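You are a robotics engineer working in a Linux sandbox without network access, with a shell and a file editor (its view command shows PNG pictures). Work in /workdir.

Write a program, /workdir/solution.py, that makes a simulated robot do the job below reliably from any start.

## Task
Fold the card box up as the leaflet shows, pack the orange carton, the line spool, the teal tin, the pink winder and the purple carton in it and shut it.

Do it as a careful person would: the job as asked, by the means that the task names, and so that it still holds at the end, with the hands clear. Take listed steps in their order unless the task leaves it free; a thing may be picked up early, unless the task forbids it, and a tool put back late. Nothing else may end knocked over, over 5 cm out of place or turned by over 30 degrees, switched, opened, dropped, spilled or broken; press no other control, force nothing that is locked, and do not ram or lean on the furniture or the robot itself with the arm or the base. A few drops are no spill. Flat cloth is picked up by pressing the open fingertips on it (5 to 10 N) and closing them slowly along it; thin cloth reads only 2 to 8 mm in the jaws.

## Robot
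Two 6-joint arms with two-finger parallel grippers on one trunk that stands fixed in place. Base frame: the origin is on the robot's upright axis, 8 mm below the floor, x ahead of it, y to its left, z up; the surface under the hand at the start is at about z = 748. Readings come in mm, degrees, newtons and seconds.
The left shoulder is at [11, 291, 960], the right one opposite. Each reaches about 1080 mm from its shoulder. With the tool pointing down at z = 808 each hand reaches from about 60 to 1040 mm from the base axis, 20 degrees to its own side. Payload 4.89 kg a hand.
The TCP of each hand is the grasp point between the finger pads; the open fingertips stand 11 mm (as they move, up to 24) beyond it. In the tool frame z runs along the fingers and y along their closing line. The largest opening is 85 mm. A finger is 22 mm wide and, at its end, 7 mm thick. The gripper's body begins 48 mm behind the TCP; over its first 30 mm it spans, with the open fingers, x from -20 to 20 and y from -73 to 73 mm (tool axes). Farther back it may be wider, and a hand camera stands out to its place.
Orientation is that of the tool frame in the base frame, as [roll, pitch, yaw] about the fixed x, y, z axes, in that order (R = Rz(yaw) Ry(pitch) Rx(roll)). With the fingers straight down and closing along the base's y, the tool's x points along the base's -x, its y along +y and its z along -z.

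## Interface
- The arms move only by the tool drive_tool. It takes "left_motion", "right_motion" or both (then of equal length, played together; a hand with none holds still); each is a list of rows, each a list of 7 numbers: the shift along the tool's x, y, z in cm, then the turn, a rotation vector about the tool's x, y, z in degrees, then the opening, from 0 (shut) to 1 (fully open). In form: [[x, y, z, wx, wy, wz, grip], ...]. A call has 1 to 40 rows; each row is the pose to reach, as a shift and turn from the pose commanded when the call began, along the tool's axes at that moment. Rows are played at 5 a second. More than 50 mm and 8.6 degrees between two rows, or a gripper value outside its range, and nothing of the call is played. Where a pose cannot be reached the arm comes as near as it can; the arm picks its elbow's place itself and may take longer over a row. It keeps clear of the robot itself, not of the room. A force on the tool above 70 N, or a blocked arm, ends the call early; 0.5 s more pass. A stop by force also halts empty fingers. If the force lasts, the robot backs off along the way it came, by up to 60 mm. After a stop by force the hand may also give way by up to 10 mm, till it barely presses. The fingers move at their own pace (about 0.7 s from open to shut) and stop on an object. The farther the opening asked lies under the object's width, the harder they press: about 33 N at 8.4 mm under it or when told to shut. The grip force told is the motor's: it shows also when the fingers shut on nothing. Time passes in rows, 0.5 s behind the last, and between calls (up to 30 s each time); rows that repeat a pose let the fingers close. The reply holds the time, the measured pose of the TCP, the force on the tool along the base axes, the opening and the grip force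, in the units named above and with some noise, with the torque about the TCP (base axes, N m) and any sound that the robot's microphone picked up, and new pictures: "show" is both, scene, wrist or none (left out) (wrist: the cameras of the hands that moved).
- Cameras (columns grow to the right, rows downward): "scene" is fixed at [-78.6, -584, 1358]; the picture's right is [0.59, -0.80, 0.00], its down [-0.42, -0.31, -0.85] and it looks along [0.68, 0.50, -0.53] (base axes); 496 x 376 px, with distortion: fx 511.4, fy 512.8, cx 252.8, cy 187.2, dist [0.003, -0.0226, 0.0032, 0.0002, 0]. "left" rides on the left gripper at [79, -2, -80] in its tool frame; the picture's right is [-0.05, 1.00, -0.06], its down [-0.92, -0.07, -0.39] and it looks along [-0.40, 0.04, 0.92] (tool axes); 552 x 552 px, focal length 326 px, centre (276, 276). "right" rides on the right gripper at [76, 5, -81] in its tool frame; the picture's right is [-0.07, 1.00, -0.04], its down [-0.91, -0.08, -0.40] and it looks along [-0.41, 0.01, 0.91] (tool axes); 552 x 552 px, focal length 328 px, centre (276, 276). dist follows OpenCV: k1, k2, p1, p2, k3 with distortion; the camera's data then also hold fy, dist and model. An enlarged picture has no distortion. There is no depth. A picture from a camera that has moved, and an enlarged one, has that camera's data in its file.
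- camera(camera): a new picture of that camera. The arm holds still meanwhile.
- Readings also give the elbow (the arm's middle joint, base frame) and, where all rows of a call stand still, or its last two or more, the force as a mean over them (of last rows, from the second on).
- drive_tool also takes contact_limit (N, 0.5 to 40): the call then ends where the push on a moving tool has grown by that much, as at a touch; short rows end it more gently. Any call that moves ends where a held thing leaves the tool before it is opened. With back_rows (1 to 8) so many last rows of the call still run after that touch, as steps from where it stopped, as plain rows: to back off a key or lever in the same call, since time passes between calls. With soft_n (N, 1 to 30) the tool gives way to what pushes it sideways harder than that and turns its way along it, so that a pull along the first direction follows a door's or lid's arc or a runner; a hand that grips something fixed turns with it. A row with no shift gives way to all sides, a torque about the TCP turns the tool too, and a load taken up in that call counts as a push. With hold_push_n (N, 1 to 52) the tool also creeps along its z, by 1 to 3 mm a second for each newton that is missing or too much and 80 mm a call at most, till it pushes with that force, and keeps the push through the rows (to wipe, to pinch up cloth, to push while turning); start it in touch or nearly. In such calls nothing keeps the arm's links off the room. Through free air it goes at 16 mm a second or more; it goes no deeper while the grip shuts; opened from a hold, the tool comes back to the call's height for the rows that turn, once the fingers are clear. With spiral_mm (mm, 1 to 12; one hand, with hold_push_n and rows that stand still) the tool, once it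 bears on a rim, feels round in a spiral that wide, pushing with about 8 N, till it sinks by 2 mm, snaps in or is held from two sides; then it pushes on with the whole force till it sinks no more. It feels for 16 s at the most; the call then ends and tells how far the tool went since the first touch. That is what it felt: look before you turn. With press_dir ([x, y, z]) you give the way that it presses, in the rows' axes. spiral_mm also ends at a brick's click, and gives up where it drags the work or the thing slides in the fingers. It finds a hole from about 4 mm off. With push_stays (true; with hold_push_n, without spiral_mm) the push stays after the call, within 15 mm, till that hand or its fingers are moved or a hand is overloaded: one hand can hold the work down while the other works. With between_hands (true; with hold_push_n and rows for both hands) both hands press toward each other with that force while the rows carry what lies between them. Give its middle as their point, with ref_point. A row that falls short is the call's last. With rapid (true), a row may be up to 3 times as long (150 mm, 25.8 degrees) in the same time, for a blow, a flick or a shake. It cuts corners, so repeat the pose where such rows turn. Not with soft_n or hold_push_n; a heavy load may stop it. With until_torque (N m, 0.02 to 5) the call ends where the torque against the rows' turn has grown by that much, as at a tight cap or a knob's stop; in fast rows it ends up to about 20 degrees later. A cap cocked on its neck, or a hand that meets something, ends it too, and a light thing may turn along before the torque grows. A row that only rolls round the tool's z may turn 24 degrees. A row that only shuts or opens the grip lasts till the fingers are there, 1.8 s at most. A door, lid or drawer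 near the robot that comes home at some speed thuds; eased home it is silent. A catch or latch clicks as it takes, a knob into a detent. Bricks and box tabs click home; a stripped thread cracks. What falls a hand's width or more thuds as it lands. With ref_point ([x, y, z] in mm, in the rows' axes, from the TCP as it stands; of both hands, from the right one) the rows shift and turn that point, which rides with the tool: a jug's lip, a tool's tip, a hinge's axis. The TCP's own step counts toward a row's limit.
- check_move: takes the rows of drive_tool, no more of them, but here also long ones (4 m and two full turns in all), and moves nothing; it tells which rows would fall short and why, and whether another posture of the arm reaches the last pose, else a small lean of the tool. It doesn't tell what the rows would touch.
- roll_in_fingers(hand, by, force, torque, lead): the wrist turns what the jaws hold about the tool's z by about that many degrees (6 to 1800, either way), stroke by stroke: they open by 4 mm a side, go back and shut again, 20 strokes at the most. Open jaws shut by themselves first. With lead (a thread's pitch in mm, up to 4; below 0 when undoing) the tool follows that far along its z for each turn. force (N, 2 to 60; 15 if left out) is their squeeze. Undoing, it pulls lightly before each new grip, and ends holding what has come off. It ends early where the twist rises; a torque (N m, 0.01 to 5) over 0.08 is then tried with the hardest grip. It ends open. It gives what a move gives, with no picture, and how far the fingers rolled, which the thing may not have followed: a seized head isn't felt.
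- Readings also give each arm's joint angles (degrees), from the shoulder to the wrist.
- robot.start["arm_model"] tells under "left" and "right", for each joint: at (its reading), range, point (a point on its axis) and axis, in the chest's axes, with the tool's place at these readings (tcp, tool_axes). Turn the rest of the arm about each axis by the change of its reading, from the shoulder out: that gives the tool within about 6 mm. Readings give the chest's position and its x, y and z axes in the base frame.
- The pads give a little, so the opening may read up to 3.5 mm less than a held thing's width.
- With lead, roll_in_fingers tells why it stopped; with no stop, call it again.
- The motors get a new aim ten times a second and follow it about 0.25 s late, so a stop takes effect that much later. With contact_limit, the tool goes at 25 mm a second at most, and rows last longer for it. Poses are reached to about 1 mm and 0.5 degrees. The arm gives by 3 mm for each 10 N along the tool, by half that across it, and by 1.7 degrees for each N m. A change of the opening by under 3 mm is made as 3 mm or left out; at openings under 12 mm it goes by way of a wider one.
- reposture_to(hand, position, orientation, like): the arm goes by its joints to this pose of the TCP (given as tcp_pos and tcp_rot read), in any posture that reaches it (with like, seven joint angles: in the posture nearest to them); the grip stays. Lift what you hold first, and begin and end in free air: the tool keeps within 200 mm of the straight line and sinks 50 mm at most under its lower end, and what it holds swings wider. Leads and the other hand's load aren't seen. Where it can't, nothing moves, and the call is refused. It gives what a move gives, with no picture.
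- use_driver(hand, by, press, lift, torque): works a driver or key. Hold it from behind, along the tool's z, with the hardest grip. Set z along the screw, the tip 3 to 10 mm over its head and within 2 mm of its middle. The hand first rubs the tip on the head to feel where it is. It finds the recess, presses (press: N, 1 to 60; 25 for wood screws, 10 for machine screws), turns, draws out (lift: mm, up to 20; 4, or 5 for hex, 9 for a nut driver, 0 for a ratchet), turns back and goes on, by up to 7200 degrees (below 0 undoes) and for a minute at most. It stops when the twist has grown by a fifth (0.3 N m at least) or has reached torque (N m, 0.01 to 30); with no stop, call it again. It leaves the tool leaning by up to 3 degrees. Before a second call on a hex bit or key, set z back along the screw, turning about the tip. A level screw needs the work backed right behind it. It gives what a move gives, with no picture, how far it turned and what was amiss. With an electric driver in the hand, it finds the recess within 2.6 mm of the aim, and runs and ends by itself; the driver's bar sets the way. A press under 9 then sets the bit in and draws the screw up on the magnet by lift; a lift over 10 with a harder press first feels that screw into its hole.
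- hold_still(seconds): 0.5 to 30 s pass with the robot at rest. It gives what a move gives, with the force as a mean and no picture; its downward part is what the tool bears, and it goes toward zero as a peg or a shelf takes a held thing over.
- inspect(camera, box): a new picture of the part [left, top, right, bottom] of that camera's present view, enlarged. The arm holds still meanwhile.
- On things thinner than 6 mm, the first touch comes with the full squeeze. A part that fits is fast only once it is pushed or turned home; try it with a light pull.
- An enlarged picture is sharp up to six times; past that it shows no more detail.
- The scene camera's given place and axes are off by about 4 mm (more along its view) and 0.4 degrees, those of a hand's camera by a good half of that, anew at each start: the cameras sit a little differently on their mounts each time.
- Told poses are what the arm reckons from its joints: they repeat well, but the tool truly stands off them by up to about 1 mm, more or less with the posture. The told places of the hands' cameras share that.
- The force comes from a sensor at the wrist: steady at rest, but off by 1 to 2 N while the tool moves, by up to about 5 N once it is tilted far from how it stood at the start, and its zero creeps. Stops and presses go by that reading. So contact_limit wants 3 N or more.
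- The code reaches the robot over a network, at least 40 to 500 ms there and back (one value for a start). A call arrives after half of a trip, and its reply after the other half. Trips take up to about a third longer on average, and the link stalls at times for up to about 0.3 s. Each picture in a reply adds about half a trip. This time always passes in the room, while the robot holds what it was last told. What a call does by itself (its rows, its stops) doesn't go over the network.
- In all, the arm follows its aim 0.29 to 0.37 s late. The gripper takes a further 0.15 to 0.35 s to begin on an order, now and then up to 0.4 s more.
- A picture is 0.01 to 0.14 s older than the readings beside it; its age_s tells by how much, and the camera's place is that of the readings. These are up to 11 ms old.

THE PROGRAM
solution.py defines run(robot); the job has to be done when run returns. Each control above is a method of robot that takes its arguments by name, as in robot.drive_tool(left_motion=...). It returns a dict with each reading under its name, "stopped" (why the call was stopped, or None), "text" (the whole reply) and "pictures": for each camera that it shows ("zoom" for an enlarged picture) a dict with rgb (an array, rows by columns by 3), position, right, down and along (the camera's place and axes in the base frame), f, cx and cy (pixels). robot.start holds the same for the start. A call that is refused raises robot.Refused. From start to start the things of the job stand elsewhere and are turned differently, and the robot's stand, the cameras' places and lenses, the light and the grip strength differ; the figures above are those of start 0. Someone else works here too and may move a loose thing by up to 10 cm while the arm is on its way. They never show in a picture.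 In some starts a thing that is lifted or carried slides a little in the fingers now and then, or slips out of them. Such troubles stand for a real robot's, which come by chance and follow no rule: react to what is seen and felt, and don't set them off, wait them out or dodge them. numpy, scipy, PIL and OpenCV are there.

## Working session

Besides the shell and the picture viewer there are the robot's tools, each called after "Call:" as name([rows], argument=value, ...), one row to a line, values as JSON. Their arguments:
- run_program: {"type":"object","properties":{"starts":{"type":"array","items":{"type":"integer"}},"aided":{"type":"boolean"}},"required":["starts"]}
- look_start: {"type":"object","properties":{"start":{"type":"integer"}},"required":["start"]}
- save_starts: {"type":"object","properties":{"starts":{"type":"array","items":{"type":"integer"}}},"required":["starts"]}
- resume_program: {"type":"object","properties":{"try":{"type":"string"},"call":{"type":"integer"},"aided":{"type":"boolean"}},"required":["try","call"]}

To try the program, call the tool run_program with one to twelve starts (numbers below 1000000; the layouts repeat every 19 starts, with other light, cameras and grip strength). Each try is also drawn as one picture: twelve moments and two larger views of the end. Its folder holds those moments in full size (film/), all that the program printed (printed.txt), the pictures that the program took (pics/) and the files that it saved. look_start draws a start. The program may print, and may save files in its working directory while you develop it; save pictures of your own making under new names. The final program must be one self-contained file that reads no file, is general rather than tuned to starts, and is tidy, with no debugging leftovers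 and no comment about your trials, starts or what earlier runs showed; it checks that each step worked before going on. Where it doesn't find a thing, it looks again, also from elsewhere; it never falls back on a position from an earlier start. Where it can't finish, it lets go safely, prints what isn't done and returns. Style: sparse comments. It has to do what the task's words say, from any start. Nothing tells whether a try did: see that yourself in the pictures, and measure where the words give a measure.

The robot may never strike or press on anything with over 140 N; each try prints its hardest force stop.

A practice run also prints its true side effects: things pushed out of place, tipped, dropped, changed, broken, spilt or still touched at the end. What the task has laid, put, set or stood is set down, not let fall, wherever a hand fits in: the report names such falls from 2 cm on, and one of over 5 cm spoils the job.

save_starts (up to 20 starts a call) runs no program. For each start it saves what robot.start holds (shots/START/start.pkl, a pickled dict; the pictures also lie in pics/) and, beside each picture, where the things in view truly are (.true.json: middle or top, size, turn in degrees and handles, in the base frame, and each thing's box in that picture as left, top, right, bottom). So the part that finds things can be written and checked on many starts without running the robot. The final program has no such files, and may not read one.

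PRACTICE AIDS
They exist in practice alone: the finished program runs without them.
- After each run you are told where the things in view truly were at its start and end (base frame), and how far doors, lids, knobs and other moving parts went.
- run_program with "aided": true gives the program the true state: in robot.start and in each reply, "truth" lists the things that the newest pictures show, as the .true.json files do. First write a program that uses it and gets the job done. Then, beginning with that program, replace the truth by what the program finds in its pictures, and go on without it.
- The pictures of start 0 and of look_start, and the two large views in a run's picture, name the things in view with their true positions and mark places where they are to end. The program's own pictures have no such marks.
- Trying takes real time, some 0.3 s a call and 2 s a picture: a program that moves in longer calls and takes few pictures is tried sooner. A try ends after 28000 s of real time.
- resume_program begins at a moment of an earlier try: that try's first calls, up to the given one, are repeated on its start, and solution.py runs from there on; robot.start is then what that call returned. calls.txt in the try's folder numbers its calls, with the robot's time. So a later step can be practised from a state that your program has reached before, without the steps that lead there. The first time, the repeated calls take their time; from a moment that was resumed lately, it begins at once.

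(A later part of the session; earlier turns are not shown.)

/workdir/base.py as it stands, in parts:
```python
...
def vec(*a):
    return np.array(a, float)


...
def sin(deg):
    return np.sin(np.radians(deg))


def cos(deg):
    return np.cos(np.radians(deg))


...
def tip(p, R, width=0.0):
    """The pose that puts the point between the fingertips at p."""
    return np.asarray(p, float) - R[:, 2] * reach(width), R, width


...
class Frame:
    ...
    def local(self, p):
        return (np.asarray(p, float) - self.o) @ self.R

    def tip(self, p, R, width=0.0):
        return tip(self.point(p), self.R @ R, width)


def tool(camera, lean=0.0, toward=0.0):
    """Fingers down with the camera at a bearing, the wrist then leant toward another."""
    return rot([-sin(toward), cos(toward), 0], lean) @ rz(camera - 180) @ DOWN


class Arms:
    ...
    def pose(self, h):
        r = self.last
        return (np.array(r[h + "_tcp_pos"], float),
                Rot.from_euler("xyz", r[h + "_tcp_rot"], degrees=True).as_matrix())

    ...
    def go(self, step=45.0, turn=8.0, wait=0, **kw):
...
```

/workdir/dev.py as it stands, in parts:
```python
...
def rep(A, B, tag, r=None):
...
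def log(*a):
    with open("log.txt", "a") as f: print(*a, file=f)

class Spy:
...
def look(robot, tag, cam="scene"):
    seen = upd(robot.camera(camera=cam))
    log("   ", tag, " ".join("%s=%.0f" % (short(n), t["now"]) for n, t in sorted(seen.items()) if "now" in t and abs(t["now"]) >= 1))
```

```bash
cd /workdir; cat >> fold.py <<'E'

class Crease:
    """A panel lying on the table: hinge point, outward bearing and depth, in the box frame."""
    def __init__(self, B, point, bearing, depth):
        self.B, self.p, self.b, self.depth = B, vec(*point, 0), bearing, depth
        self.u = vec(cos(bearing), sin(bearing), 0)
    def at(self, r, z, lean=0):
        """Pose with the fingertip's leading edge r outside the hinge and z over the table."""
        R = tool(self.b, lean, self.b)
        return self.B.tip(self.p + r * self.u + z * Z + 11 * R[:, 0], R)
    def rub(self, a, N=17, T=4):
        T *= min(1, a / 15)
        return self.at(self.depth * cos(a) - .4 * (N * cos(a) + T * sin(a)), self.depth * sin(a) + .33 * (T * cos(a) - N * sin(a)))
    def face(self, a, r, lean):
        return self.at(r * cos(a) + 1.5 * sin(a), 1.5 + r * sin(a) - 1.5 * cos(a), lean)

def crack(A, B, h, C, amax=60, N=17, T=4):
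    d = C.depth
    A.go(**{h: [C.at(d + 7, 60), C.at(d + 7, 6)]}, step=30)
    A.go(**{h: [C.at(d + 6, 0), C.at(d + 3, 0), C.rub(0, N, T)]}, step=3); rep(A, B, "push")
    A.go(**{h: [C.rub(a, N, T) for a in range(5, amax + 1, 5)]}, step=4, show="scene"); rep(A, B, "lifted")
    A.go(**{h: [C.at(d + 8, d * sin(amax) + 4)]}, step=12, show="scene"); rep(A, B, "free")
E
cat > main.py <<'E'
def run(robot):
    robot=Spy(robot)
    A = Arms(robot)
    B = Frame([690,-49,730.1],-75)
    h="right"; x=15
    crack(A,B,h,Crease(B,(x,-100),-90,40.5),60,19,5)
    C=Crease(B,(x,-59),-90,81.5)
    A.go(right=[C.at(90,25,25),C.at(88,10.5,25)],step=12)
    A.go(right=[C.at(76,10.5,25),C.at(71,18,30),C.at(65,30,35)],step=5,show="wrist"); rep(A,B,"under")
    for a in (45,60,75,90):
        A.go(right=[C.face(a-8,69,35),C.face(a,69,35)],step=5,show="wrist"); rep(A,B,"a%d"%a)
    for a in (20,40,60,80,100,115):
        A.go(right=[C.at(-30*sin(b)+1.5*cos(b),40.5+30*cos(b)+1.5*sin(b),35-b*.3) for b in (a-10,a)],step=5,show="both"); rep(A,B,"b%d"%a)
E
./mk fold.py main.py
```

```text
(no output)
```

Call:
resume_program(try="014_start5", call=41, aided=true)

```text
start 5: the program ran to its end; ended at 150 s after 16 calls; force stops 0; side effects: set box is still touched; picture: runs/015_start5/film.png
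truly, at the start (base frame, mm): card box middle [687.0, -49.0, 732.0], turned -75.0 degrees; orange carton middle [507.0, -216.0, 741.0], turned -52.0 degrees; card box inside top [689.0, -49.0, 733.0], turned -75.0 degrees; line spool middle [610.0, -377.0, 740.0], turned 57.0 degrees; teal tin middle [593.0, -284.0, 740.0], turned 132.0 degrees; pink winder middle [693.0, 177.0, 739.0], turned -156.0 degrees; purple carton middle [900.0, 110.0, 740.0], turned -117.0 degrees; card box left front ear middle [582.0, 37.0, 732.0], turned to 0.0 degrees (shut 90.0, open 0.0); card box left side middle [658.0, 58.0, 732.0], turned to 0.0 degrees (shut 90.0, open 0.0); card box left back ear middle [733.0, 78.0, 732.0], turned to 0.0 degrees (shut 90.0, open 0.0); card box wall top middle [590.0, -75.0, 732.0], turned to -0.0 degrees (shut 90.0, open 0.0); card box front wall middle [612.0, -70.0, 732.0], turned to -0.0 degrees (shut 90.0, open 0.0); card box inner wall middle [569.0, -81.0, 732.0], turned to 0.0 degrees (shut 90.0, open 0.0); card box right front ear middle [640.0, -176.0, 732.0], turned to 0.0 degrees (shut 90.0, open 0.0); card box back wall middle [763.0, -28.0, 732.0], turned to -0.0 degrees (shut 90.0, open 0.0); card box left lid wing middle [809.0, 89.0, 732.0], turned to 0.0 degrees (shut 90.0, open 0.0)
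truly, at the end (base frame, mm): card box middle [697.0, -46.0, 732.0], turned -73.0 degrees; card box inside top [698.0, -46.0, 733.0], turned -73.0 degrees; teal tin middle [593.0, -284.0, 740.0], turned 132.0 degrees; pink winder middle [669.0, 266.0, 739.0], turned -157.0 degrees; purple carton middle [902.0, 115.0, 740.0], turned -114.0 degrees; card box left side middle [669.0, 47.0, 750.0], turned to 71.7 degrees (shut 90.0, open 0.0); card box front wall middle [622.0, -69.0, 732.0], turned to -0.0 degrees (shut 90.0, open 0.0); card box left front ear middle [613.0, 9.0, 756.0], turned to 67.3 degrees (shut 90.0, open 0.0); card box left back ear middle [730.0, 44.0, 756.0], turned to 84.0 degrees (shut 90.0, open 0.0); card box right front ear middle [659.0, -138.0, 757.0], turned to 73.6 degrees (shut 90.0, open 0.0); card box wall top middle [600.0, -75.0, 732.0], turned to 13.5 degrees (shut 90.0, open 0.0); card box inner wall middle [580.0, -81.0, 738.0], turned to 1.6 degrees (shut 90.0, open 0.0); card box back wall middle [772.0, -24.0, 732.0], turned to 0.0 degrees (shut 90.0, open 0.0); card box right side middle [725.0, -140.0, 750.0], turned to 69.9 degrees (shut 90.0, open 0.0); card box right back ear middle [778.0, -104.0, 756.0], turned to 74.1 degrees (shut 90.0, open 0.0); card box lid middle [842.0, -3.0, 732.0], turned to -0.0 degrees (shut 90.0, open 0.0)
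truly, parts that move: card box left front ear turns from 90 (shut) to 0 (open) degrees: 0 at the start, 0 to 80.8 on the way, 67.3 at the end; card box left side turns from 90 (shut) to 0 (open) degrees: 0 at the start, 0 to 71.7 on the way, 71.7 at the end; card box left back ear turns from 90 (shut) to 0 (open) degrees: 0 at the start, 0 to 84 on the way, 84 at the end; card box wall top turns from 90 (shut) to 0 (open) degrees: -0 at the start, -0.2 to 35 on the way, 13.5 at the end; card box front wall turns from 90 (shut) to 0 (open) degrees: -0 at the start, -0 to 13.5 on the way, -0 at the end; card box inner wall turns from 90 (shut) to 0 (open) degrees: 0 at the start, -0.2 to 15.1 on the way, 1.6 at the end; card box right front ear turns from 90 (shut) to 0 (open) degrees: 0 at the start, 0 to 73.9 on the way, 73.6 at the end; card box back wall turns from 90 (shut) to 0 (open) degrees: -0 at the start, -0 to -0 on the way, 0 at the end
```

```bash
cd /workdir; ./lg | sed 's/L tip.*R tip/R tip/'; ./zm right 6 3 0.8
```

```text
/workdir/runs/015_start5
2 push R tip[15.2,-149.3,0.1] F[0.6,-13.5,6.9] w0
3 lifted R tip[16.4,-128.8,31.3] F[4.3,-10.6,5.1] w0 box[-2,8,2] -73 tilt0 IW=15 LBE=84 LFE=69 LS=71 RBE=74 RFE=73 RS=69 WT=35
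4 free R tip[15.1,-159.8,39.2] F[0.6,0.3,0.3] w0 box[-1,8,2] -73 tilt0 IW=1 LBE=84 LFE=68 LS=71 RBE=74 RFE=73 RS=69 WT=13
6 under R tip[15.1,-133.1,23.2] F[0.8,0.6,-1.1] w0 box[-1,8,2] -73 tilt0 IW=1 LBE=84 LFE=67 LS=71 RBE=74 RFE=73 RS=69 WT=13
7 a45 R tip[15.4,-118.2,42.9] F[0.7,0.5,-0.6] w0 box[-1,8,2] -73 tilt0 IW=1 LBE=84 LFE=67 LS=71 RBE=74 RFE=73 RS=69 WT=13
8 a60 R tip[15.0,-104.4,53.8] F[1.0,0.0,-1.0] w0 box[-1,8,2] -73 tilt0 IW=1 LBE=84 LFE=67 LS=71 RBE=74 RFE=73 RS=69 WT=13
9 a75 R tip[15.2,-87.5,61.1] F[0.5,0.2,-0.6] w0 box[-1,8,2] -73 tilt0 IW=1 LBE=84 LFE=67 LS=71 RBE=74 RFE=73 RS=69 WT=13
10 a90 R tip[15.2,-69.6,63.3] F[0.6,0.4,-1.0] w0 box[-1,8,2] -73 tilt0 IW=1 LBE=84 LFE=67 LS=71 RBE=74 RFE=73 RS=69 WT=13
11 b20 R tip[15.3,-60.1,63.8] F[0.1,0.1,-0.3] w0 box[-1,8,2] -73 tilt0 IW=1 LBE=84 LFE=67 LS=71 RBE=74 RFE=73 RS=69 WT=13
12 b40 R tip[14.9,-51.2,59.7] F[1.0,0.0,-0.2] w0 box[-1,8,2] -73 tilt0 IW=1 LBE=84 LFE=67 LS=71 RBE=74 RFE=73 RS=69 WT=13
13 b60 R tip[15.5,-44.8,52.9] F[0.2,-0.1,0.0] w0 box[-1,8,2] -73 tilt0 IW=1 LBE=84 LFE=67 LS=71 RBE=74 RFE=73 RS=69 WT=13
14 b80 R tip[14.9,-40.4,44.6] F[0.1,-0.2,0.1] w0 box[-1,8,2] -73 tilt0 IW=1 LBE=84 LFE=67 LS=71 RBE=74 RFE=73 RS=69 WT=13
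15 b100 R tip[15.0,-40.1,35.1] F[0.2,-0.3,0.1] w0 box[-1,8,2] -73 tilt0 IW=1 LBE=84 LFE=67 LS=71 RBE=74 RFE=73 RS=69 WT=13
16 b115 R tip[14.8,-42.3,28.8] F[-0.1,0.1,-0.1] w0 box[-1,8,2] -73 tilt0 IW=1 LBE=84 LFE=67 LS=71 RBE=74 RFE=73 RS=69 WT=13
57 149.8 s drive_tool
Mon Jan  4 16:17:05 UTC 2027
```

View /workdir/v/a.png

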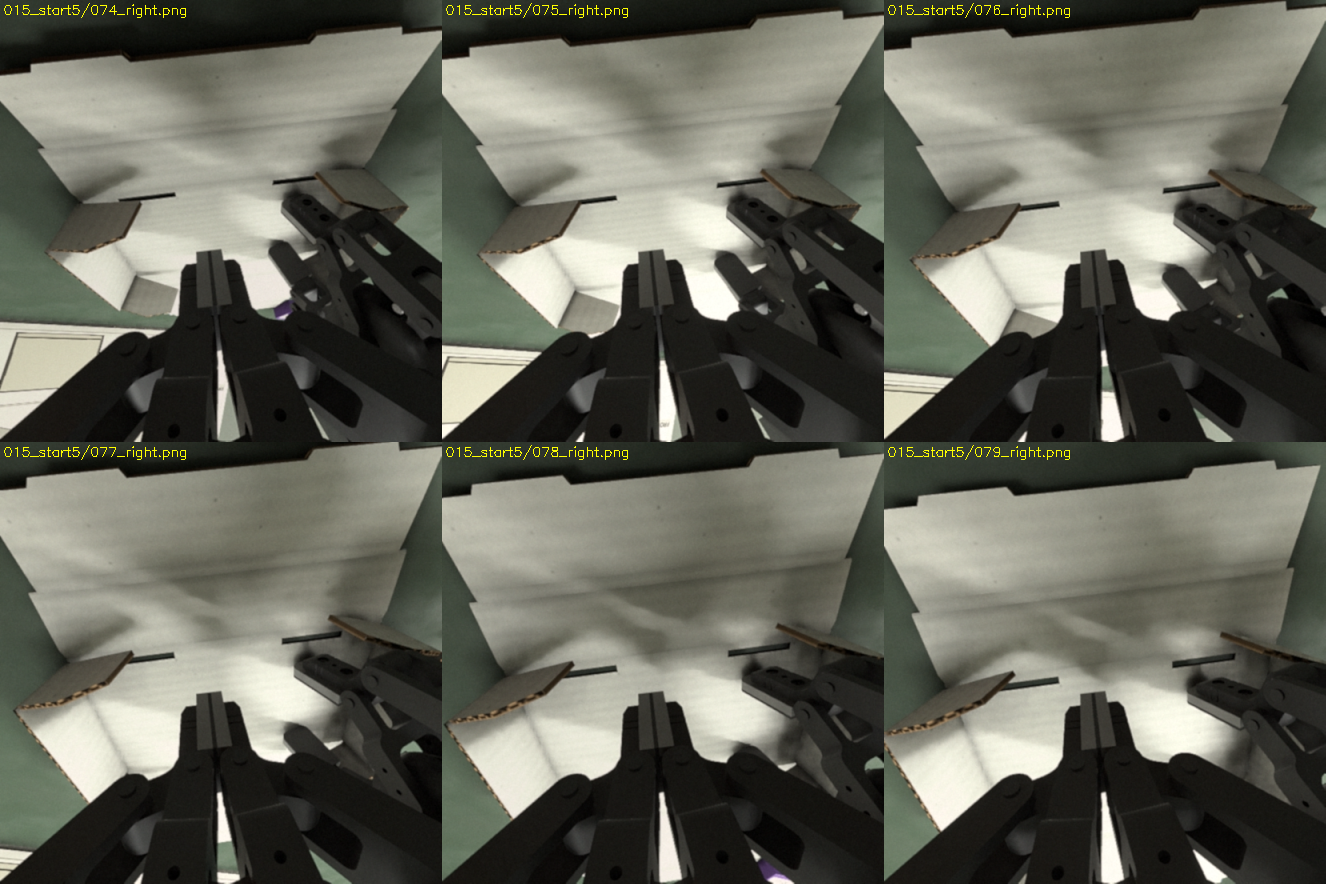

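```bash
cd /workdir; cat > fold.py <<'E'

def hand_of(s):
    return "right" if s > 0 else "left"

def out(s):
    return 0 if s > 0 else 180

def hold(A, B, h, xy, camera, lean, toward, w=30, force=40):
    R = tool(camera, lean, toward)
    lift = 11 * sin(lean)
    A.go(**{h: [B.tip([*xy, 70], R, w), B.tip([*xy, 10 + lift], R, w)]}, step=40)
    A.go(**{h: B.tip([*xy, 3 + lift - .38 * force], R, w)}, step=5); rep(A, B, "hold")

def unhold(A, B, s):
    h = hand_of(s)
    p, R, w = A.cmd[h]
    A.go(**{h: [(p + 18 * Z, R, w), (p + 85 * Z, R, w), B.tip([s * 150, 0, 80], tool(out(s)), 0)]}, step=40); rep(A,B,"unhold")

class Crease:
    """A panel lying on the table: hinge point, outward bearing and depth, in the box frame."""
    def __init__(self, B, point, bearing, depth):
        self.B, self.p, self.b, self.depth = B, vec(*point, 0), bearing, depth
        self.u = vec(cos(bearing), sin(bearing), 0)
    def at(self, r, z, lean=0):
        """Pose with the fingertip's leading edge r outside the hinge and z over the table."""
        R = tool(self.b, lean, self.b)
        return self.B.tip(self.p + r * self.u + z * Z + 11 * R[:, 0], R)
    def rub(self, a, N=17, T=4):
        T *= min(1, a / 15)
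        return self.at(self.depth * cos(a) - .4 * (N * cos(a) + T * sin(a)), self.depth * sin(a) + .33 * (T * cos(a) - N * sin(a)))
    def face(self, a, r, lean):
        return self.at(r * cos(a) + 1.5 * sin(a), 1.5 + r * sin(a) - 1.5 * cos(a), lean)
    def scoop(self, a, r, lean, s):
        return self.at(r * cos(a) - s * sin(lean), max(r * sin(a) - s * cos(lean), 22 * sin(lean)), lean)

def crack(A, B, h, C, amax=60, N=17, T=4):
    d = C.depth
    A.go(**{h: [C.at(d + 7, 60), C.at(d + 7, 6)]}, step=40)
    A.go(**{h: [C.at(d + 6, 0), C.at(d + 3, 0), C.rub(0, N, T)]}, step=3); rep(A, B, "push")
    A.go(**{h: [C.rub(a, N, T) for a in range(5, amax + 1, 5)]}, step=4); rep(A, B, "lifted")
    A.go(**{h: [C.at(d + 8, d * sin(amax) + 4)]}, step=12)

def side(A, B, s):
    h = hand_of(s)
    C = Crease(B, (91.5 * s, 0), out(s), 38)
    crack(A, B, h, C)
    A.go(**{h: [C.at(46, 20, 15), C.at(42, 7, 15)] + [C.face(a, 28, 15) for a in range(15, 168, 8)]}, step=8, wait=10, show="scene"); rep(A, B, "over")
    A.go(**{h: [C.face(a, 28, 15) for a in range(150, 60, -15)] + [C.at(25, 55)]}, step=15)

def ear(A, B, s, t, emax=155):
    h = hand_of(s); M = vec(s, t, 1)
    R = tool(out(s))
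    def at(e, z=6, r=31):
        d, n = vec(-sin(e), cos(e), 0), vec(cos(e), sin(e), 0)
        half = max(11 * abs(n[0]) + 6.5 * abs(n[1]), 7 * abs(n[0]) + 12.5 * abs(n[1]))
        return B.tip(M * (vec(92.5, 56, z) + r * d + (half + 1.5) * n), R)
    A.go(**{h: [B.tip(M * [132, 85, 55], R), B.tip(M * [132, 85, 9], R)]}, step=40)
    A.go(**{h: [at(e) for e in np.linspace(0, emax, 12)]}, step=12, wait=4)
    A.go(**{h: [at(emax - 15), at(emax - 30, 15), at(emax - 40, 55)]}, step=25)
E
cat > main.py <<'E'
def run(robot):
    robot=Spy(robot)
    A = Arms(robot)
    B = Frame([687,-49,730.3],-75)
    A.go(left=B.tip([-150,0,120],tool(180)), right=B.tip([150,0,120],tool(0)))
    hold(A,B,"left",(-35,0),180,20,180); side(A,B,1); unhold(A,B,-1)
    hold(A,B,"right",(35,0),0,20,0); side(A,B,-1); ear(A,B,-1,1); ear(A,B,-1,-1); A.go(left=B.tip([-150,0,80],tool(180))); unhold(A,B,1)
    hold(A,B,"left",(-35,0),180,20,180,force=20); ear(A,B,1,1); ear(A,B,1,-1); look(robot,"ears")
    A.go(right=B.tip([100,-140,80],tool(-45)))
    p,R,w=A.cmd["left"]; A.go(left=(p+70*Z,R,w))
    hold(A,B,"left",(0,40),90,25,90)
    h="right"; x=0
    crack(A,B,h,Crease(B,(x,-100),-90,40.5),60,19,5); look(robot,"cracked")
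    C=Crease(B,(x,-59),-90,81.5)
    A.go(right=[C.at(90,20,10),C.at(86,4.5,10)],step=12)
    A.go(right=[C.scoop(a,78-3*t,10+25*t,6+6*t) for t in np.linspace(0,1,8) for a in [7+28*t]],step=5,show="wrist"); rep(A,B,"under")
    for a in (60,75,90):
        A.go(right=[C.face(a-20,66,35),C.face(a-10,68,35),C.face(a,69,35)][a>60:],step=7,show="wrist"); rep(A,B,"a%d"%a)
    for a in (20,40,60,80,100,115):
        A.go(right=[C.at(-30*sin(b)+1.5*cos(b),40.5+30*cos(b)+1.5*sin(b),35-b*.3) for b in (a-10,a)],step=5,show="both"); rep(A,B,"b%d"%a)
E
./mk fold.py main.py
```

```text
(no output)
```

Call:
run_program(starts=[5], aided=true)

```text
start 5: the program ran to its end; ended at 145 s after 55 calls; force stops 0; side effects: set box is still touched; set box roll is still touched; set box inner is still touched; picture: runs/016_start5/film.png
truly, at the start (base frame, mm): card box middle [687.0, -49.0, 732.0], turned -75.0 degrees; orange carton middle [507.0, -216.0, 741.0], turned -52.0 degrees; card box inside top [689.0, -49.0, 733.0], turned -75.0 degrees; line spool middle [610.0, -377.0, 740.0], turned 57.0 degrees; teal tin middle [593.0, -284.0, 740.0], turned 132.0 degrees; pink winder middle [693.0, 177.0, 739.0], turned -156.0 degrees; purple carton middle [900.0, 110.0, 740.0], turned -117.0 degrees; card box left front ear middle [582.0, 37.0, 732.0], turned to 0.0 degrees (shut 90.0, open 0.0); card box left side middle [658.0, 58.0, 732.0], turned to 0.0 degrees (shut 90.0, open 0.0); card box left back ear middle [733.0, 78.0, 732.0], turned to 0.0 degrees (shut 90.0, open 0.0); card box wall top middle [590.0, -75.0, 732.0], turned to -0.0 degrees (shut 90.0, open 0.0); card box front wall middle [612.0, -70.0, 732.0], turned to -0.0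 degrees (shut 90.0, open 0.0); card box inner wall middle [569.0, -81.0, 732.0], turned to 0.0 degrees (shut 90.0, open 0.0); card box right front ear middle [640.0, -176.0, 732.0], turned to 0.0 degrees (shut 90.0, open 0.0); card box back wall middle [763.0, -28.0, 732.0], turned to -0.0 degrees (shut 90.0, open 0.0); card box left lid wing middle [809.0, 89.0, 732.0], turned to 0.0 degrees (shut 90.0, open 0.0)
truly, at the end (base frame, mm): card box middle [693.0, -49.0, 732.0], turned -75.0 degrees; card box inside top [695.0, -49.0, 733.0], turned -75.0 degrees; pink winder middle [693.0, 177.0, 739.0], turned -156.0 degrees; purple carton middle [900.0, 110.0, 740.0], turned -117.0 degrees; card box inner wall middle [662.0, -58.0, 774.0], turned to 34.3 degrees (shut 90.0, open 0.0); card box wall top middle [641.0, -64.0, 772.0], turned to 51.3 degrees (shut 90.0, open 0.0); card box back wall middle [769.0, -29.0, 732.0], turned to 0.2 degrees (shut 90.0, open 0.0); card box front wall middle [637.0, -65.0, 751.0], turned to 93.2 degrees (shut 90.0, open 0.0); card box left back ear middle [730.0, 37.0, 754.0], turned to 84.4 degrees (shut 90.0, open 0.0); card box right back ear middle [769.0, -105.0, 754.0], turned to 82.4 degrees (shut 90.0, open 0.0); card box left front ear middle [627.0, 8.0, 754.0], turned to 107.3 degrees (shut 90.0, open 0.0); card box right front ear middle [665.0, -133.0, 754.0], turned to 107.1 degrees (shut 90.0, open 0.0); card box left side middle [668.0, 42.0, 750.0], turned to 79.4 degrees (shut 90.0, open 0.0); card box lid middle [839.0, -10.0, 732.0], turned to -0.0 degrees (shut 90.0, open 0.0); card box right side middle [718.0, -141.0, 750.0], turned to 79.4 degrees (shut 90.0, open 0.0); card box left lid wing middle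 [815.0, 88.0, 732.0], turned to 0.0 degrees (shut 90.0, open 0.0)
truly, parts that move: card box left front ear turns from 90 (shut) to 0 (open) degrees: 0 at the start, -36.7 to 156.6 on the way, 107.3 at the end; card box left side turns from 90 (shut) to 0 (open) degrees: 0 at the start, 0 to 148.8 on the way, 79.4 at the end; card box left back ear turns from 90 (shut) to 0 (open) degrees: 0 at the start, -36.6 to 157.6 on the way, 84.4 at the end; card box wall top turns from 90 (shut) to 0 (open) degrees: -0 at the start, -0 to 51.3 on the way, 51.3 at the end; card box front wall turns from 90 (shut) to 0 (open) degrees: -0 at the start, -0 to 93.6 on the way, 93.2 at the end; card box inner wall turns from 90 (shut) to 0 (open) degrees: 0 at the start, 0 to 34.8 on the way, 34.3 at the end; card box right front ear turns from 90 (shut) to 0 (open) degrees: 0 at the start, -50.6 to 148.3 on the way, 107.1 at the end; card box back wall turns from 90 (shut) to 0 (open) degrees: -0 at the start, -0 to 2.7 on the way, 0.2 at the end
```

```bash
cd /workdir; ./lg | sed '14,$s/L tip.*R tip/R tip/'; ./zm right 6 3 0.7
```

```text
/workdir/runs/016_start5
3 hold L tip[-34.9,0.7,5.8] F[-2.9,-3.6,29.5] w32 R tip[149.6,-0.5,120.2] F[0.7,-0.6,0.3] w0
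5 push L tip[-35.1,0.8,5.7] F[-4.0,-4.2,30.3] w32 R tip[140.1,0.4,0.8] F[17.8,1.1,0.5] w0
6 lifted L tip[-35.4,0.8,5.7] F[-4.7,-3.7,29.6] w32 R tip[120.6,0.4,33.9] F[10.4,-1.8,9.3] w0
8 over L tip[-35.4,0.8,5.7] F[-4.8,-3.9,29.5] w32 R tip[76.9,0.1,12.5] F[6.0,-4.5,12.3] w0 box[-1,1,2] -75 tilt0 RBE=-50 RFE=-50 RS=152
10 unhold L tip[-150.2,-0.2,80.3] F[0.2,-0.3,0.3] w0 R tip[127.2,0.8,54.4] F[0.0,-0.2,-0.2] w0
12 hold L tip[-150.3,-0.7,81.1] F[0.3,-0.2,0.4] w0 R tip[34.7,1.0,5.9] F[-2.1,-5.0,31.6] w33
14 push L tip[-139.0,0.4,0.6] F[-14.9,0.4,3.7] w0 R tip[36.3,1.5,6.0] F[2.4,-4.6,30.6] w33
15 lifted L tip[-119.5,0.5,33.3] F[-9.8,-1.3,9.7] w0 R tip[36.9,1.6,6.0] F[3.6,-4.0,30.5] w33
17 over L tip[-75.2,0.1,14.0] F[-3.2,-2.3,14.1] w0 R tip[36.8,1.5,5.9] F[3.0,-3.7,30.3] w32 box[1,2,2] -75 tilt0 LBE=-36 LFE=-36 LS=148 RBE=-27 RFE=-27 RS=83
26 unhold L tip[-149.8,0.3,78.9] F[0.1,-0.4,0.1] w0 R tip[150.0,0.2,80.6] F[0.2,-0.3,-0.6] w0
28 hold L tip[-34.7,1.3,5.6] F[-2.0,-3.9,18.0] w31 R tip[149.8,-0.0,81.0] F[-0.2,0.4,-0.5] w0
    ears LBE=84 LFE=84 LS=77 RFE=80 RS=78
39 hold R tip[99.9,-140.3,80.8] F[0.3,0.3,-0.4] w0
41 push R tip[0.7,-147.2,-0.3] F[-0.3,-11.2,2.4] w0
42 lifted R tip[0.1,-129.1,33.3] F[0.1,-12.7,9.2] w0
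    cracked FW=1 IW=2 LBE=84 LS=77 RBE=82 RS=78 WT=14
46 under R tip[0.0,-122.5,26.5] F[-0.2,-1.5,-1.7] w0 box[2,6,2] -75 tilt0 FW=12 IW=9 LBE=84 LFE=84 LS=77 RBE=82 RFE=79 RS=78 WT=29
47 a60 R tip[0.2,-103.9,53.9] F[0.8,-1.6,-2.3] w0 box[2,6,4] -75 tilt3 BW=2 FW=32 IW=9 LBE=84 LFE=84 LS=77 RBE=82 RFE=79 RS=78 WT=29
48 a75 R tip[0.7,-87.1,61.3] F[0.2,-2.3,-2.1] w0 box[2,6,3] -75 tilt1 BW=1 FW=51 IW=9 LBE=84 LFE=84 LS=77 RBE=82 RFE=79 RS=78 WT=28
49 a90 R tip[0.2,-69.6,64.9] F[-0.3,-1.5,0.3] w0 box[2,6,2] -75 tilt0 FW=67 IW=8 LBE=84 LFE=84 LS=77 RBE=82 RFE=83 RS=77 WT=28
50 b20 R tip[0.0,-59.5,64.4] F[1.6,-2.1,0.7] w0 box[2,6,2] -75 tilt0 FW=77 IW=8 LBE=84 LFE=85 LS=77 RBE=82 RFE=86 RS=77 WT=27
51 b40 R tip[0.2,-51.2,61.3] F[1.0,-1.4,1.7] w0 box[2,6,2] -75 tilt0 FW=86 IW=8 LBE=84 LFE=88 LS=77 RBE=82 RFE=88 RS=77 WT=27
52 b60 R tip[-0.2,-43.6,56.3] F[0.2,-1.2,4.4] w0 box[2,6,2] -75 tilt0 FW=92 IW=10 LBE=84 LFE=101 LS=77 RBE=82 RFE=102 RS=77 WT=33
53 b80 R tip[0.4,-38.9,49.2] F[0.7,0.4,7.5] w0 box[2,6,2] -75 tilt0 FW=93 IW=13 LBE=84 LFE=106 LS=77 RBE=82 RFE=106 RS=77 WT=50
54 b100 R tip[0.2,-37.5,45.4] F[1.5,-1.4,18.6] w0 box[2,6,2] -75 tilt0 FW=93 IW=30 LBE=84 LFE=106 LS=78 RBE=82 RFE=106 RS=78 WT=48
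55 b115 R tip[0.2,-37.7,44.3] F[1.5,1.7,28.6] w0 box[2,6,2] -75 tilt0 FW=93 IW=34 LBE=84 LFE=107 LS=79 RBE=82 RFE=106 RS=79 WT=50
55 144.8 s drive_tool
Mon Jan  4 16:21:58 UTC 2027
```

View /workdir/v/a.png

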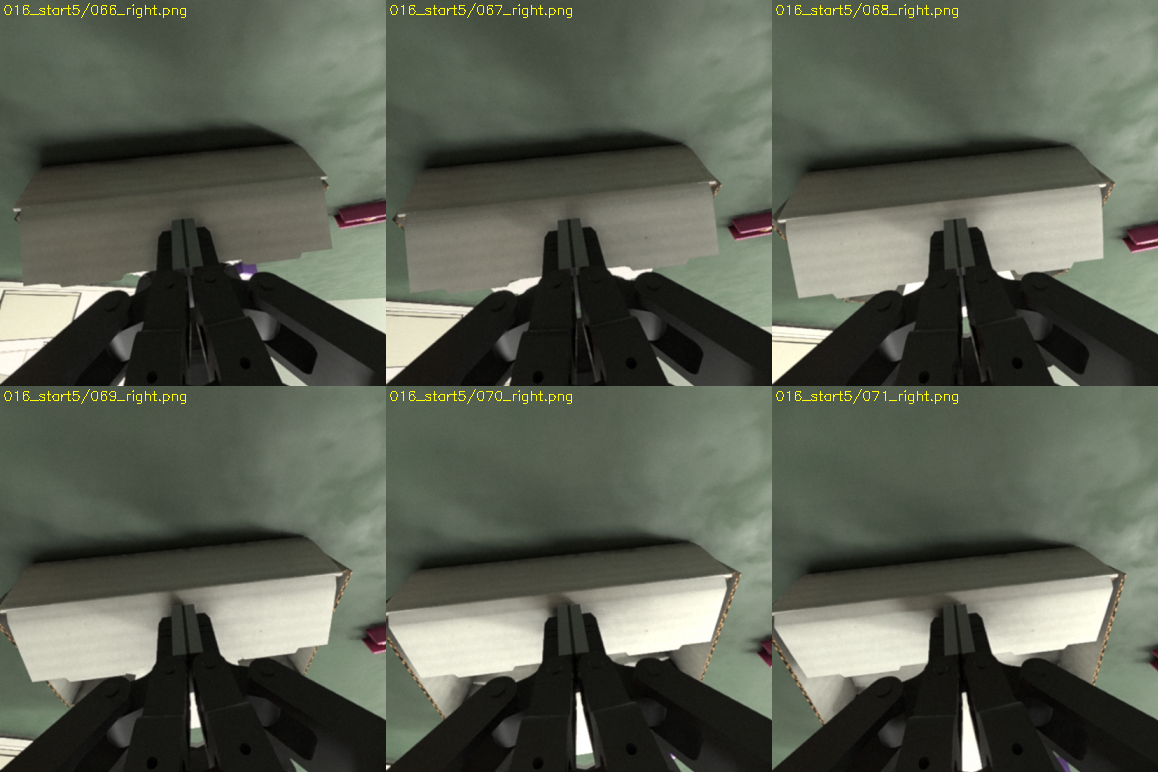

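```bash
cd /workdir; python3 - <<'E'
s=open('fold.py').read()
s=s.replace("3 + lift - .38 * force","3 + lift - .48 * force")
a=s.index("def crack"); b=s.index("def side")
s=s[:a]+'''def crack(A, B, h, C, amax=60, N=17, T=4):
    d = C.depth
    A.go(**{h: [C.at(d + 8, 60), C.at(d + 8, 6)]}, step=40)
    A.go(**{h: [C.at(d + 7, 0), C.at(d + 3, 0), C.rub(0, N, T)]}, step=3); rep(A, B, "push")
    p, R = A.pose(h)
    C.p = C.p + C.u * ((B.local(p) - C.p) @ C.u - 11 - d)
    A.go(**{h: [C.rub(a, N, T) for a in range(0, amax + 1, 5)]}, step=4); rep(A, B, "lifted")
    A.go(**{h: [C.at(d + 8, d * sin(amax) + 4)]}, step=12)

'''+s[b:]
s=s.replace('wait=10, show="scene"); rep(A, B, "over")','show="scene"); rep(A, B, "over")\n    A.last=A.robot.hold_still(seconds=dwell); rep(A,B,"dwelt",A.robot.camera(camera="scene"))').replace("def side(A, B, s):","def side(A, B, s, dwell=10):")
s=s.replace("[C.at(25, 55)]}, step=15)","[C.at(25, 55)]}, step=15); look(A.robot,'side')")
s=s.replace("[at(emax - 15), at(emax - 30, 15), at(emax - 40, 55)]}, step=25)","[at(e) for e in np.linspace(emax, 70, 7)[1:]] + [at(70, 55)]}, step=25)")
s+='''
def upright(A, B, s):
    C = Crease(B, (91.5 * s, 0), out(s), 38)
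    A.go(**{hand_of(s): [C.at(25, 55), C.at(22, 26)]}, step=40)
    A.go(**{hand_of(s): [C.at(0, 26)]}, step=5, show="scene"); rep(A, B, "upright")
    A.go(**{hand_of(s): [C.at(8, 26), C.at(16, 26), C.at(25, 60)]}, step=20); look(A.robot, "free")
'''
open('fold.py','w').write(s)
E
cat > main.py <<'E'
def run(robot):
    robot=Spy(robot)
    A = Arms(robot)
    B = Frame([688,-49,730.3],-75)
    A.go(left=B.tip([-150,0,120],tool(180)), right=B.tip([150,0,120],tool(0)))
    hold(A,B,"left",(-35,0),180,20,180); side(A,B,1,8); unhold(A,B,-1)
    hold(A,B,"right",(35,0),0,20,0); side(A,B,-1,20); ear(A,B,-1,1); ear(A,B,-1,-1); look(robot,"ears"); upright(A,B,-1); A.go(left=B.tip([-150,0,80],tool(180))); unhold(A,B,1)
    hold(A,B,"left",(-35,0),180,20,180,w=0); ear(A,B,1,1); ear(A,B,1,-1); look(robot,"ears"); upright(A,B,1)
    A.go(right=B.tip([100,-140,80],tool(-45)))
    h="right"; x=20
    C0=Crease(B,(-45,-100),-90,43.5)
    crack(A,B,h,C0,60,19,5); look(robot,"cracked")
    C=Crease(B,(x,C0.p[1]+41),-90,81.5); log(C.p)
    A.go(right=[C.at(90,20,10),C.at(86,4.5,10)],step=12)
    A.go(right=[C.scoop(a,78-3*t,10+25*t,6+6*t) for t in np.linspace(0,1,8) for a in [7+28*t]],step=5)
    A.go(right=[C.face(a,68,35) for a in range(40,101,10)],step=7,show="wrist"); rep(A,B,"up")
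E
./mk fold.py main.py
```

```text
(no output)
```

Call:
run_program(starts=[5], aided=true)

```text
start 5: the program ran to its end; ended at 172 s after 59 calls; force stops 0; side effects: set box is still touched; set box inner is still touched; picture: runs/017_start5/film.png
truly, at the start (base frame, mm): card box middle [687.0, -49.0, 732.0], turned -75.0 degrees; orange carton middle [507.0, -216.0, 741.0], turned -52.0 degrees; card box inside top [689.0, -49.0, 733.0], turned -75.0 degrees; line spool middle [610.0, -377.0, 740.0], turned 57.0 degrees; teal tin middle [593.0, -284.0, 740.0], turned 132.0 degrees; pink winder middle [693.0, 177.0, 739.0], turned -156.0 degrees; purple carton middle [900.0, 110.0, 740.0], turned -117.0 degrees; card box left front ear middle [582.0, 37.0, 732.0], turned to 0.0 degrees (shut 90.0, open 0.0); card box left side middle [658.0, 58.0, 732.0], turned to 0.0 degrees (shut 90.0, open 0.0); card box left back ear middle [733.0, 78.0, 732.0], turned to 0.0 degrees (shut 90.0, open 0.0); card box wall top middle [590.0, -75.0, 732.0], turned to -0.0 degrees (shut 90.0, open 0.0); card box front wall middle [612.0, -70.0, 732.0], turned to -0.0 degrees (shut 90.0, open 0.0); card box inner wall middle [569.0, -81.0, 732.0], turned to 0.0 degrees (shut 90.0, open 0.0); card box right front ear middle [640.0, -176.0, 732.0], turned to 0.0 degrees (shut 90.0, open 0.0); card box back wall middle [763.0, -28.0, 732.0], turned to -0.0 degrees (shut 90.0, open 0.0); card box left lid wing middle [809.0, 89.0, 732.0], turned to 0.0 degrees (shut 90.0, open 0.0)
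truly, at the end (base frame, mm): card box middle [697.0, -47.0, 732.0], turned -73.0 degrees; card box inside top [699.0, -47.0, 733.0], turned -73.0 degrees; pink winder middle [693.0, 177.0, 739.0], turned -156.0 degrees; purple carton middle [900.0, 113.0, 740.0], turned -116.0 degrees; card box inner wall middle [635.0, -66.0, 789.0], turned to 45.5 degrees (shut 90.0, open 0.0); card box wall top middle [626.0, -69.0, 770.0], turned to 12.1 degrees (shut 90.0, open 0.0); card box left side middle [670.0, 41.0, 751.0], turned to 88.4 degrees (shut 90.0, open 0.0); card box left front ear middle [623.0, 2.0, 751.0], turned to 87.3 degrees (shut 90.0, open 0.0); card box left back ear middle [732.0, 36.0, 751.0], turned to 85.4 degrees (shut 90.0, open 0.0); card box front wall middle [633.0, -67.0, 749.0], turned to 67.2 degrees (shut 90.0, open 0.0); card box right front ear middle [662.0, -130.0, 752.0], turned to 86.4 degrees (shut 90.0, open 0.0); card box back wall middle [772.0, -25.0, 732.0], turned to 0.0 degrees (shut 90.0, open 0.0); card box right side middle [724.0, -136.0, 751.0], turned to 86.4 degrees (shut 90.0, open 0.0); card box right back ear middle [773.0, -99.0, 752.0], turned to 83.5 degrees (shut 90.0, open 0.0); card box lid middle [842.0, -4.0, 732.0], turned to -0.0 degrees (shut 90.0, open 0.0); card box left lid wing middle [815.0, 93.0, 732.0], turned to 0.0 degrees (shut 90.0, open 0.0)
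truly, parts that move: card box left front ear turns from 90 (shut) to 0 (open) degrees: 0 at the start, -64.6 to 158.7 on the way, 87.3 at the end; card box left side turns from 90 (shut) to 0 (open) degrees: 0 at the start, 0 to 156 on the way, 88.4 at the end; card box left back ear turns from 90 (shut) to 0 (open) degrees: 0 at the start, -64.5 to 159.6 on the way, 85.4 at the end; card box wall top turns from 90 (shut) to 0 (open) degrees: -0 at the start, -0 to 12.1 on the way, 12.1 at the end; card box front wall turns from 90 (shut) to 0 (open) degrees: -0 at the start, -0.1 to 67.2 on the way, 67.2 at the end; card box inner wall turns from 90 (shut) to 0 (open) degrees: 0 at the start, 0 to 53.8 on the way, 45.5 at the end; card box right front ear turns from 90 (shut) to 0 (open) degrees: 0 at the start, -69.5 to 150.5 on the way, 86.4 at the end; card box back wall turns from 90 (shut) to 0 (open) degrees: -0 at the start, -0 to -0 on the way, 0 at the end
```

```bash
cd /workdir; ./lg | grep -v unhold
```

```text
/workdir/runs/017_start5
3 hold L tip[-35.0,0.9,5.6] F[-3.2,-5.1,38.0] w34 R tip[149.7,-0.0,120.8] F[0.2,-0.5,0.1] w0
5 push L tip[-35.0,0.9,5.5] F[-3.6,-5.3,38.2] w34 R tip[140.2,0.3,0.1] F[16.5,-0.9,0.4] w0
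6 lifted L tip[-35.2,1.0,5.5] F[-4.0,-5.0,37.4] w34 R tip[120.4,0.5,34.1] F[10.6,-3.2,11.3] w0
8 over L tip[-35.2,1.0,5.5] F[-4.0,-4.5,37.4] w34 R tip[78.7,0.4,15.7] F[12.5,-6.3,18.8] w0 box[0,0,2] -75 tilt0 RBE=-21 RFE=-21 RS=144
10 dwelt L tip[-35.2,1.3,5.6] F[-3.9,-5.0,36.2] w34 R tip[75.4,0.6,10.4] F[4.5,-2.0,8.5] w0 box[0,0,2] -75 tilt0 RBE=-69 RFE=-69 RS=157
    side RBE=-38 RFE=-38 RS=94
15 hold L tip[-150.4,-1.0,81.0] F[0.1,-0.2,0.6] w0 R tip[35.2,1.1,5.7] F[-0.5,-5.4,39.5] w34
17 push L tip[-139.7,-0.0,0.7] F[-17.1,-0.6,3.6] w0 R tip[35.6,1.2,5.7] F[1.0,-4.6,39.2] w34
18 lifted L tip[-118.5,0.8,33.7] F[-9.7,-0.9,11.6] w0 R tip[37.0,1.4,5.8] F[2.5,-5.0,39.8] w34
20 over L tip[-76.7,0.2,15.4] F[-11.6,-5.9,18.3] w0 R tip[37.0,1.4,5.8] F[2.8,-4.4,39.3] w34 box[1,1,2] -75 tilt0 LBE=-21 LFE=-21 LS=145 RBE=-38 RFE=-38 RS=93
22 dwelt L tip[-73.9,0.7,10.8] F[-1.8,-1.4,7.7] w0 R tip[37.0,1.7,5.7] F[2.6,-4.7,39.0] w34 box[1,2,2] -75 tilt0 LBE=-64 LFE=-64 LS=156 RBE=-38 RFE=-38 RS=93
    side LBE=-36 LFE=-36 LS=93 RBE=-38 RFE=-38 RS=93
    ears LFE=85 LS=88 RBE=-38 RFE=-38 RS=93
33 upright L tip[-103.3,0.1,26.3] F[-0.9,-0.4,-0.1] w0 R tip[36.9,2.5,5.6] F[1.4,-4.9,40.0] w34 box[1,2,2] -75 tilt0 LBE=85 LFE=85 LS=88 RBE=-38 RFE=-38 RS=93
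    free LBE=85 LFE=85 LS=89 RBE=-38 RFE=-38 RS=93
39 hold L tip[-34.9,-0.4,5.3] F[-2.8,-10.4,38.5] w0 R tip[150.2,-0.7,81.1] F[-0.1,0.0,0.2] w0
    ears LBE=85 LFE=85 LS=89 RFE=80 RS=87
48 upright L tip[-34.3,0.9,5.3] F[-1.7,-7.9,38.2] w0 R tip[104.5,0.2,26.6] F[3.8,0.8,-0.3] w0 box[2,3,2] -75 tilt0 LBE=85 LFE=85 LS=88 RBE=83 RFE=80 RS=92
    free LBE=85 LFE=85 LS=89 RBE=84 RFE=80 RS=92
53 push L tip[-34.0,1.5,5.3] F[-0.7,-5.8,37.2] w0 R tip[-44.7,-150.6,0.0] F[0.5,-12.4,3.1] w0
54 lifted L tip[-34.3,4.7,5.2] F[0.2,3.1,34.9] w0 R tip[-45.1,-125.6,36.7] F[-1.1,-11.5,12.4] w0
    cracked IW=24 LBE=85 LFE=85 LS=89 RBE=84 RFE=80 WT=2
[ 20.         -54.84424767   0.        ]
59 up L tip[-34.9,5.6,5.4] F[-1.0,8.3,34.5] w0 R tip[20.6,-57.7,62.8] F[1.9,-14.8,2.6] w0 box[1,9,2] -73 tilt0 FW=67 IW=45 LBE=85 LFE=87 LS=88 RBE=83 RFE=86 RS=86 WT=12
59 172.0 s drive_tool
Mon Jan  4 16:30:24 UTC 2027
```

```bash
cd /workdir; python3 - <<'E'
import json,numpy as np,collections
D=collections.defaultdict(list)
for s in range(19):
    T={}
    for c in ('scene','left','right'):
        for t in json.load(open(f'shots/{s}/pics/000_{c}.true.json'))['things']: T[t['name']]=t
    b=T['card box'];a=np.radians(b['yaw']);R=np.array([[np.cos(a),-np.sin(a),0],[np.sin(a),np.cos(a),0],[0,0,1]])
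    for n,t in T.items():
        if 'pivot' in t:
            v=np.r_[(np.array(t['pivot'])-b['centre'])@R,(np.array(t['centre'])-b['centre'])@R]
            if 'left' in n: v*=[-1,1,1,-1,1,1]
            D[n.replace('left ','').replace('right ','')].append(v)
    D['z'].append([b['centre'][2]-b['foot_top_z'][0],b['foot_top_z'][1]-b['foot_top_z'][0]])
for n,v in D.items(): print(n,len(v),np.mean(v,0).round(1))
E
cat >> fold.py <<'E'

def front(A, B, h="right"):
    C0 = Crease(B, (0, -98), -90, 42.5)
    crack(A, B, h, C0, 50, 16, 5); look(A.robot, "cracked")
    C = Crease(B, (0, C0.p[1] + 39), -90, 81.5); log(C.p)
    A.go(**{h: [C.at(90, 20, 10), C.at(86, 4.5, 10)]}, step=12)
    A.go(**{h: [C.scoop(7 + 28 * t, 78 - 3 * t, 10 + 25 * t, 6 + 6 * t) for t in np.linspace(0, 1, 8)] +
            [C.face(a, 70, 35) for a in range(40, 101, 10)]}, step=7, show="wrist"); rep(A, B, "up")
    A.go(**{h: [C.at(-35 * sin(b) + 1.5 * cos(b), 40.5 + 35 * cos(b) + 1.5 * sin(b), 35 - b * .2) for b in range(30, 81, 10)]}, step=7, show="wrist"); rep(A, B, "over")
    A.go(**{h: [C.at(-10, 75, 25), C.at(55, 80, 25)]}, step=20, show="wrist"); rep(A, B, "free")
    return C.p[1]

def roll(A, B, y0, h="right"):
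    def inner(y, z, lean, w=34):
        R = tool(0, lean, -90)
        return B.tip(vec(0, y0 + y, z) - w / 2 * vec(0, cos(lean), sin(lean)), R, w)
    A.go(**{h: [inner(-60, 85, 35), inner(-50, 58, 35)]}, step=30)
    A.go(**{h: [inner(-25, 63, 35), inner(0, 66, 35), inner(18, 62, 30)]}, step=7, show="wrist"); rep(A, B, "r0")
    for y, z, lean in ((26, 52, 20), (30, 42, 10), (31, 32, 0), (31, 22, 0), (31, 12, 0)):
        A.go(**{h: inner(y, z, lean)}, step=5, show="wrist"); rep(A, B, "r%d" % z)
    for w in (26, 18, 12, 6):
        A.go(**{h: inner(w / 2 + max(w / 2 - 2, 3.5), 12, 0, w)}, step=2, wait=3, show="wrist"); rep(A, B, "w%d" % w)
    A.go(**{h: inner(12 + 3.5, 12, 0, 24)}, wait=3, show="wrist"); rep(A, B, "open")
    A.go(**{h: inner(12 + 3.5, 70, 0, 24)}, show="wrist"); rep(A, B, "out")
E
cat > main.py <<'E'
def run(robot):
    robot=Spy(robot)
    A = Arms(robot)
    B = Frame([691,-50,730.3],-75)
    A.go(right=B.tip([100,-140,80],tool(-45)))
    A.cmd["left"]=Frame([688,-49,730.3],-75).tip([-35,0,3+11*sin(20)-.48*40],tool(180,20,180),0)
    p,R,w=A.cmd["left"]; A.go(left=(p+80*Z,R,w))
    hold(A,B,"left",(0,20),90,30,90,w=50)
    y0=front(A,B)
    p,R,w=A.cmd["left"]; A.go(left=(p+40*Z,R,w))
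    hold(A,B,"left",(0,70),90,30,90,w=50,force=25)
    roll(A,B,y0)
E
./mk fold.py main.py
```

```text
card box back ear 29 [111.1  55.9   0.  110.3  77.6   0. ]
card box lid wing 20 [ 86.9 151.4   0.  100.7 153.7   0. ]
card box front ear 27 [111.3 -55.5   0.  110.3 -79.1   0. ]
card box side 31 [9.150e+01 1.000e-01 0.000e+00 1.107e+02 0.000e+00 0.000e+00]
card box front wall 16 [  0.2 -59.    0.    0.2 -78.3   0. ]
card box wall top 15 [ 1.000e-01 -9.720e+01  0.000e+00  2.000e-01 -1.004e+02  0.000e+00]
z 19 [1.4 3. ]
card box lid flap 5 [ -0.8 205.3   0.   -0.9 220.3   0. ]
card box lid 7 [ -0.3  97.    0.   -0.4 151.4   0. ]
card box back wall 8 [-0.1 59.   0.  -0.  78.5  0. ]
card box inner wall 12 [ 0.000e+00 -1.037e+02  0.000e+00  1.000e-01 -1.225e+02  0.000e+00]
```

Call:
resume_program(try="017_start5", call=50, aided=true)

```text
start 5: the program ran to its end; ended at 217 s after 29 calls; force stops 0; side effects: none; picture: runs/018_start5/film.png
truly, at the start (base frame, mm): card box middle [687.0, -49.0, 732.0], turned -75.0 degrees; orange carton middle [507.0, -216.0, 741.0], turned -52.0 degrees; card box inside top [689.0, -49.0, 733.0], turned -75.0 degrees; line spool middle [610.0, -377.0, 740.0], turned 57.0 degrees; teal tin middle [593.0, -284.0, 740.0], turned 132.0 degrees; pink winder middle [693.0, 177.0, 739.0], turned -156.0 degrees; purple carton middle [900.0, 110.0, 740.0], turned -117.0 degrees; card box left front ear middle [582.0, 37.0, 732.0], turned to 0.0 degrees (shut 90.0, open 0.0); card box left side middle [658.0, 58.0, 732.0], turned to 0.0 degrees (shut 90.0, open 0.0); card box left back ear middle [733.0, 78.0, 732.0], turned to 0.0 degrees (shut 90.0, open 0.0); card box wall top middle [590.0,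 -75.0, 732.0], turned to -0.0 degrees (shut 90.0, open 0.0); card box front wall middle [612.0, -70.0, 732.0], turned to -0.0 degrees (shut 90.0, open 0.0); card box inner wall middle [569.0, -81.0, 732.0], turned to 0.0 degrees (shut 90.0, open 0.0); card box right front ear middle [640.0, -176.0, 732.0], turned to 0.0 degrees (shut 90.0, open 0.0); card box back wall middle [763.0, -28.0, 732.0], turned to -0.0 degrees (shut 90.0, open 0.0); card box left lid wing middle [809.0, 89.0, 732.0], turned to 0.0 degrees (shut 90.0, open 0.0)
truly, at the end (base frame, mm): card box middle [796.0, -11.0, 732.0], turned -70.0 degrees; card box inside top [798.0, -11.0, 733.0], turned -70.0 degrees; pink winder middle [693.0, 177.0, 739.0], turned -156.0 degrees; purple carton middle [965.0, 163.0, 740.0], turned -124.0 degrees; card box front wall middle [726.0, -37.0, 743.0], turned to 35.7 degrees (shut 90.0, open 0.0); card box wall top middle [710.0, -43.0, 757.0], turned to 22.9 degrees (shut 90.0, open 0.0); card box inner wall middle [700.0, -46.0, 776.0], turned to 5.1 degrees (shut 90.0, open 0.0); card box right front ear middle [764.0, -97.0, 752.0], turned to 80.4 degrees (shut 90.0, open 0.0); card box left front ear middle [719.0, 33.0, 751.0], turned to 85.2 degrees (shut 90.0, open 0.0); card box right side middle [828.0, -98.0, 751.0], turned to 86.6 degrees (shut 90.0, open 0.0); card box left side middle [765.0, 75.0, 751.0], turned to 88.4 degrees (shut 90.0, open 0.0); card box right back ear middle [875.0, -58.0, 752.0], turned to 83.3 degrees (shut 90.0, open 0.0); card box left back ear middle [826.0, 74.0, 752.0], turned to 85.2 degrees (shut 90.0, open 0.0); card box back wall middle [870.0, 15.0, 732.0], turned to -0.4 degrees (shut 90.0, open 0.0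); card box lid middle [938.0, 40.0, 732.0], turned to -0.1 degrees (shut 90.0, open 0.0); card box right lid wing middle [975.0, -54.0, 732.0], turned to 0.0 degrees (shut 90.0, open 0.0)
truly, parts that move: card box left front ear turns from 90 (shut) to 0 (open) degrees: 0 at the start, -64.6 to 158.7 on the way, 85.2 at the end; card box left side turns from 90 (shut) to 0 (open) degrees: 0 at the start, 0 to 156 on the way, 88.4 at the end; card box left back ear turns from 90 (shut) to 0 (open) degrees: 0 at the start, -64.5 to 159.6 on the way, 85.2 at the end; card box wall top turns from 90 (shut) to 0 (open) degrees: -0 at the start, -0 to 54.6 on the way, 22.9 at the end; card box front wall turns from 90 (shut) to 0 (open) degrees: -0 at the start, -0 to 90.7 on the way, 35.7 at the end; card box inner wall turns from 90 (shut) to 0 (open) degrees: 0 at the start, 0 to 18.9 on the way, 5.1 at the end; card box right front ear turns from 90 (shut) to 0 (open) degrees: 0 at the start, -69.5 to 150.5 on the way, 80.4 at the end; card box back wall turns from 90 (shut) to 0 (open) degrees: -0 at the start, -0.5 to -0 on the way, -0.4 at the end
```

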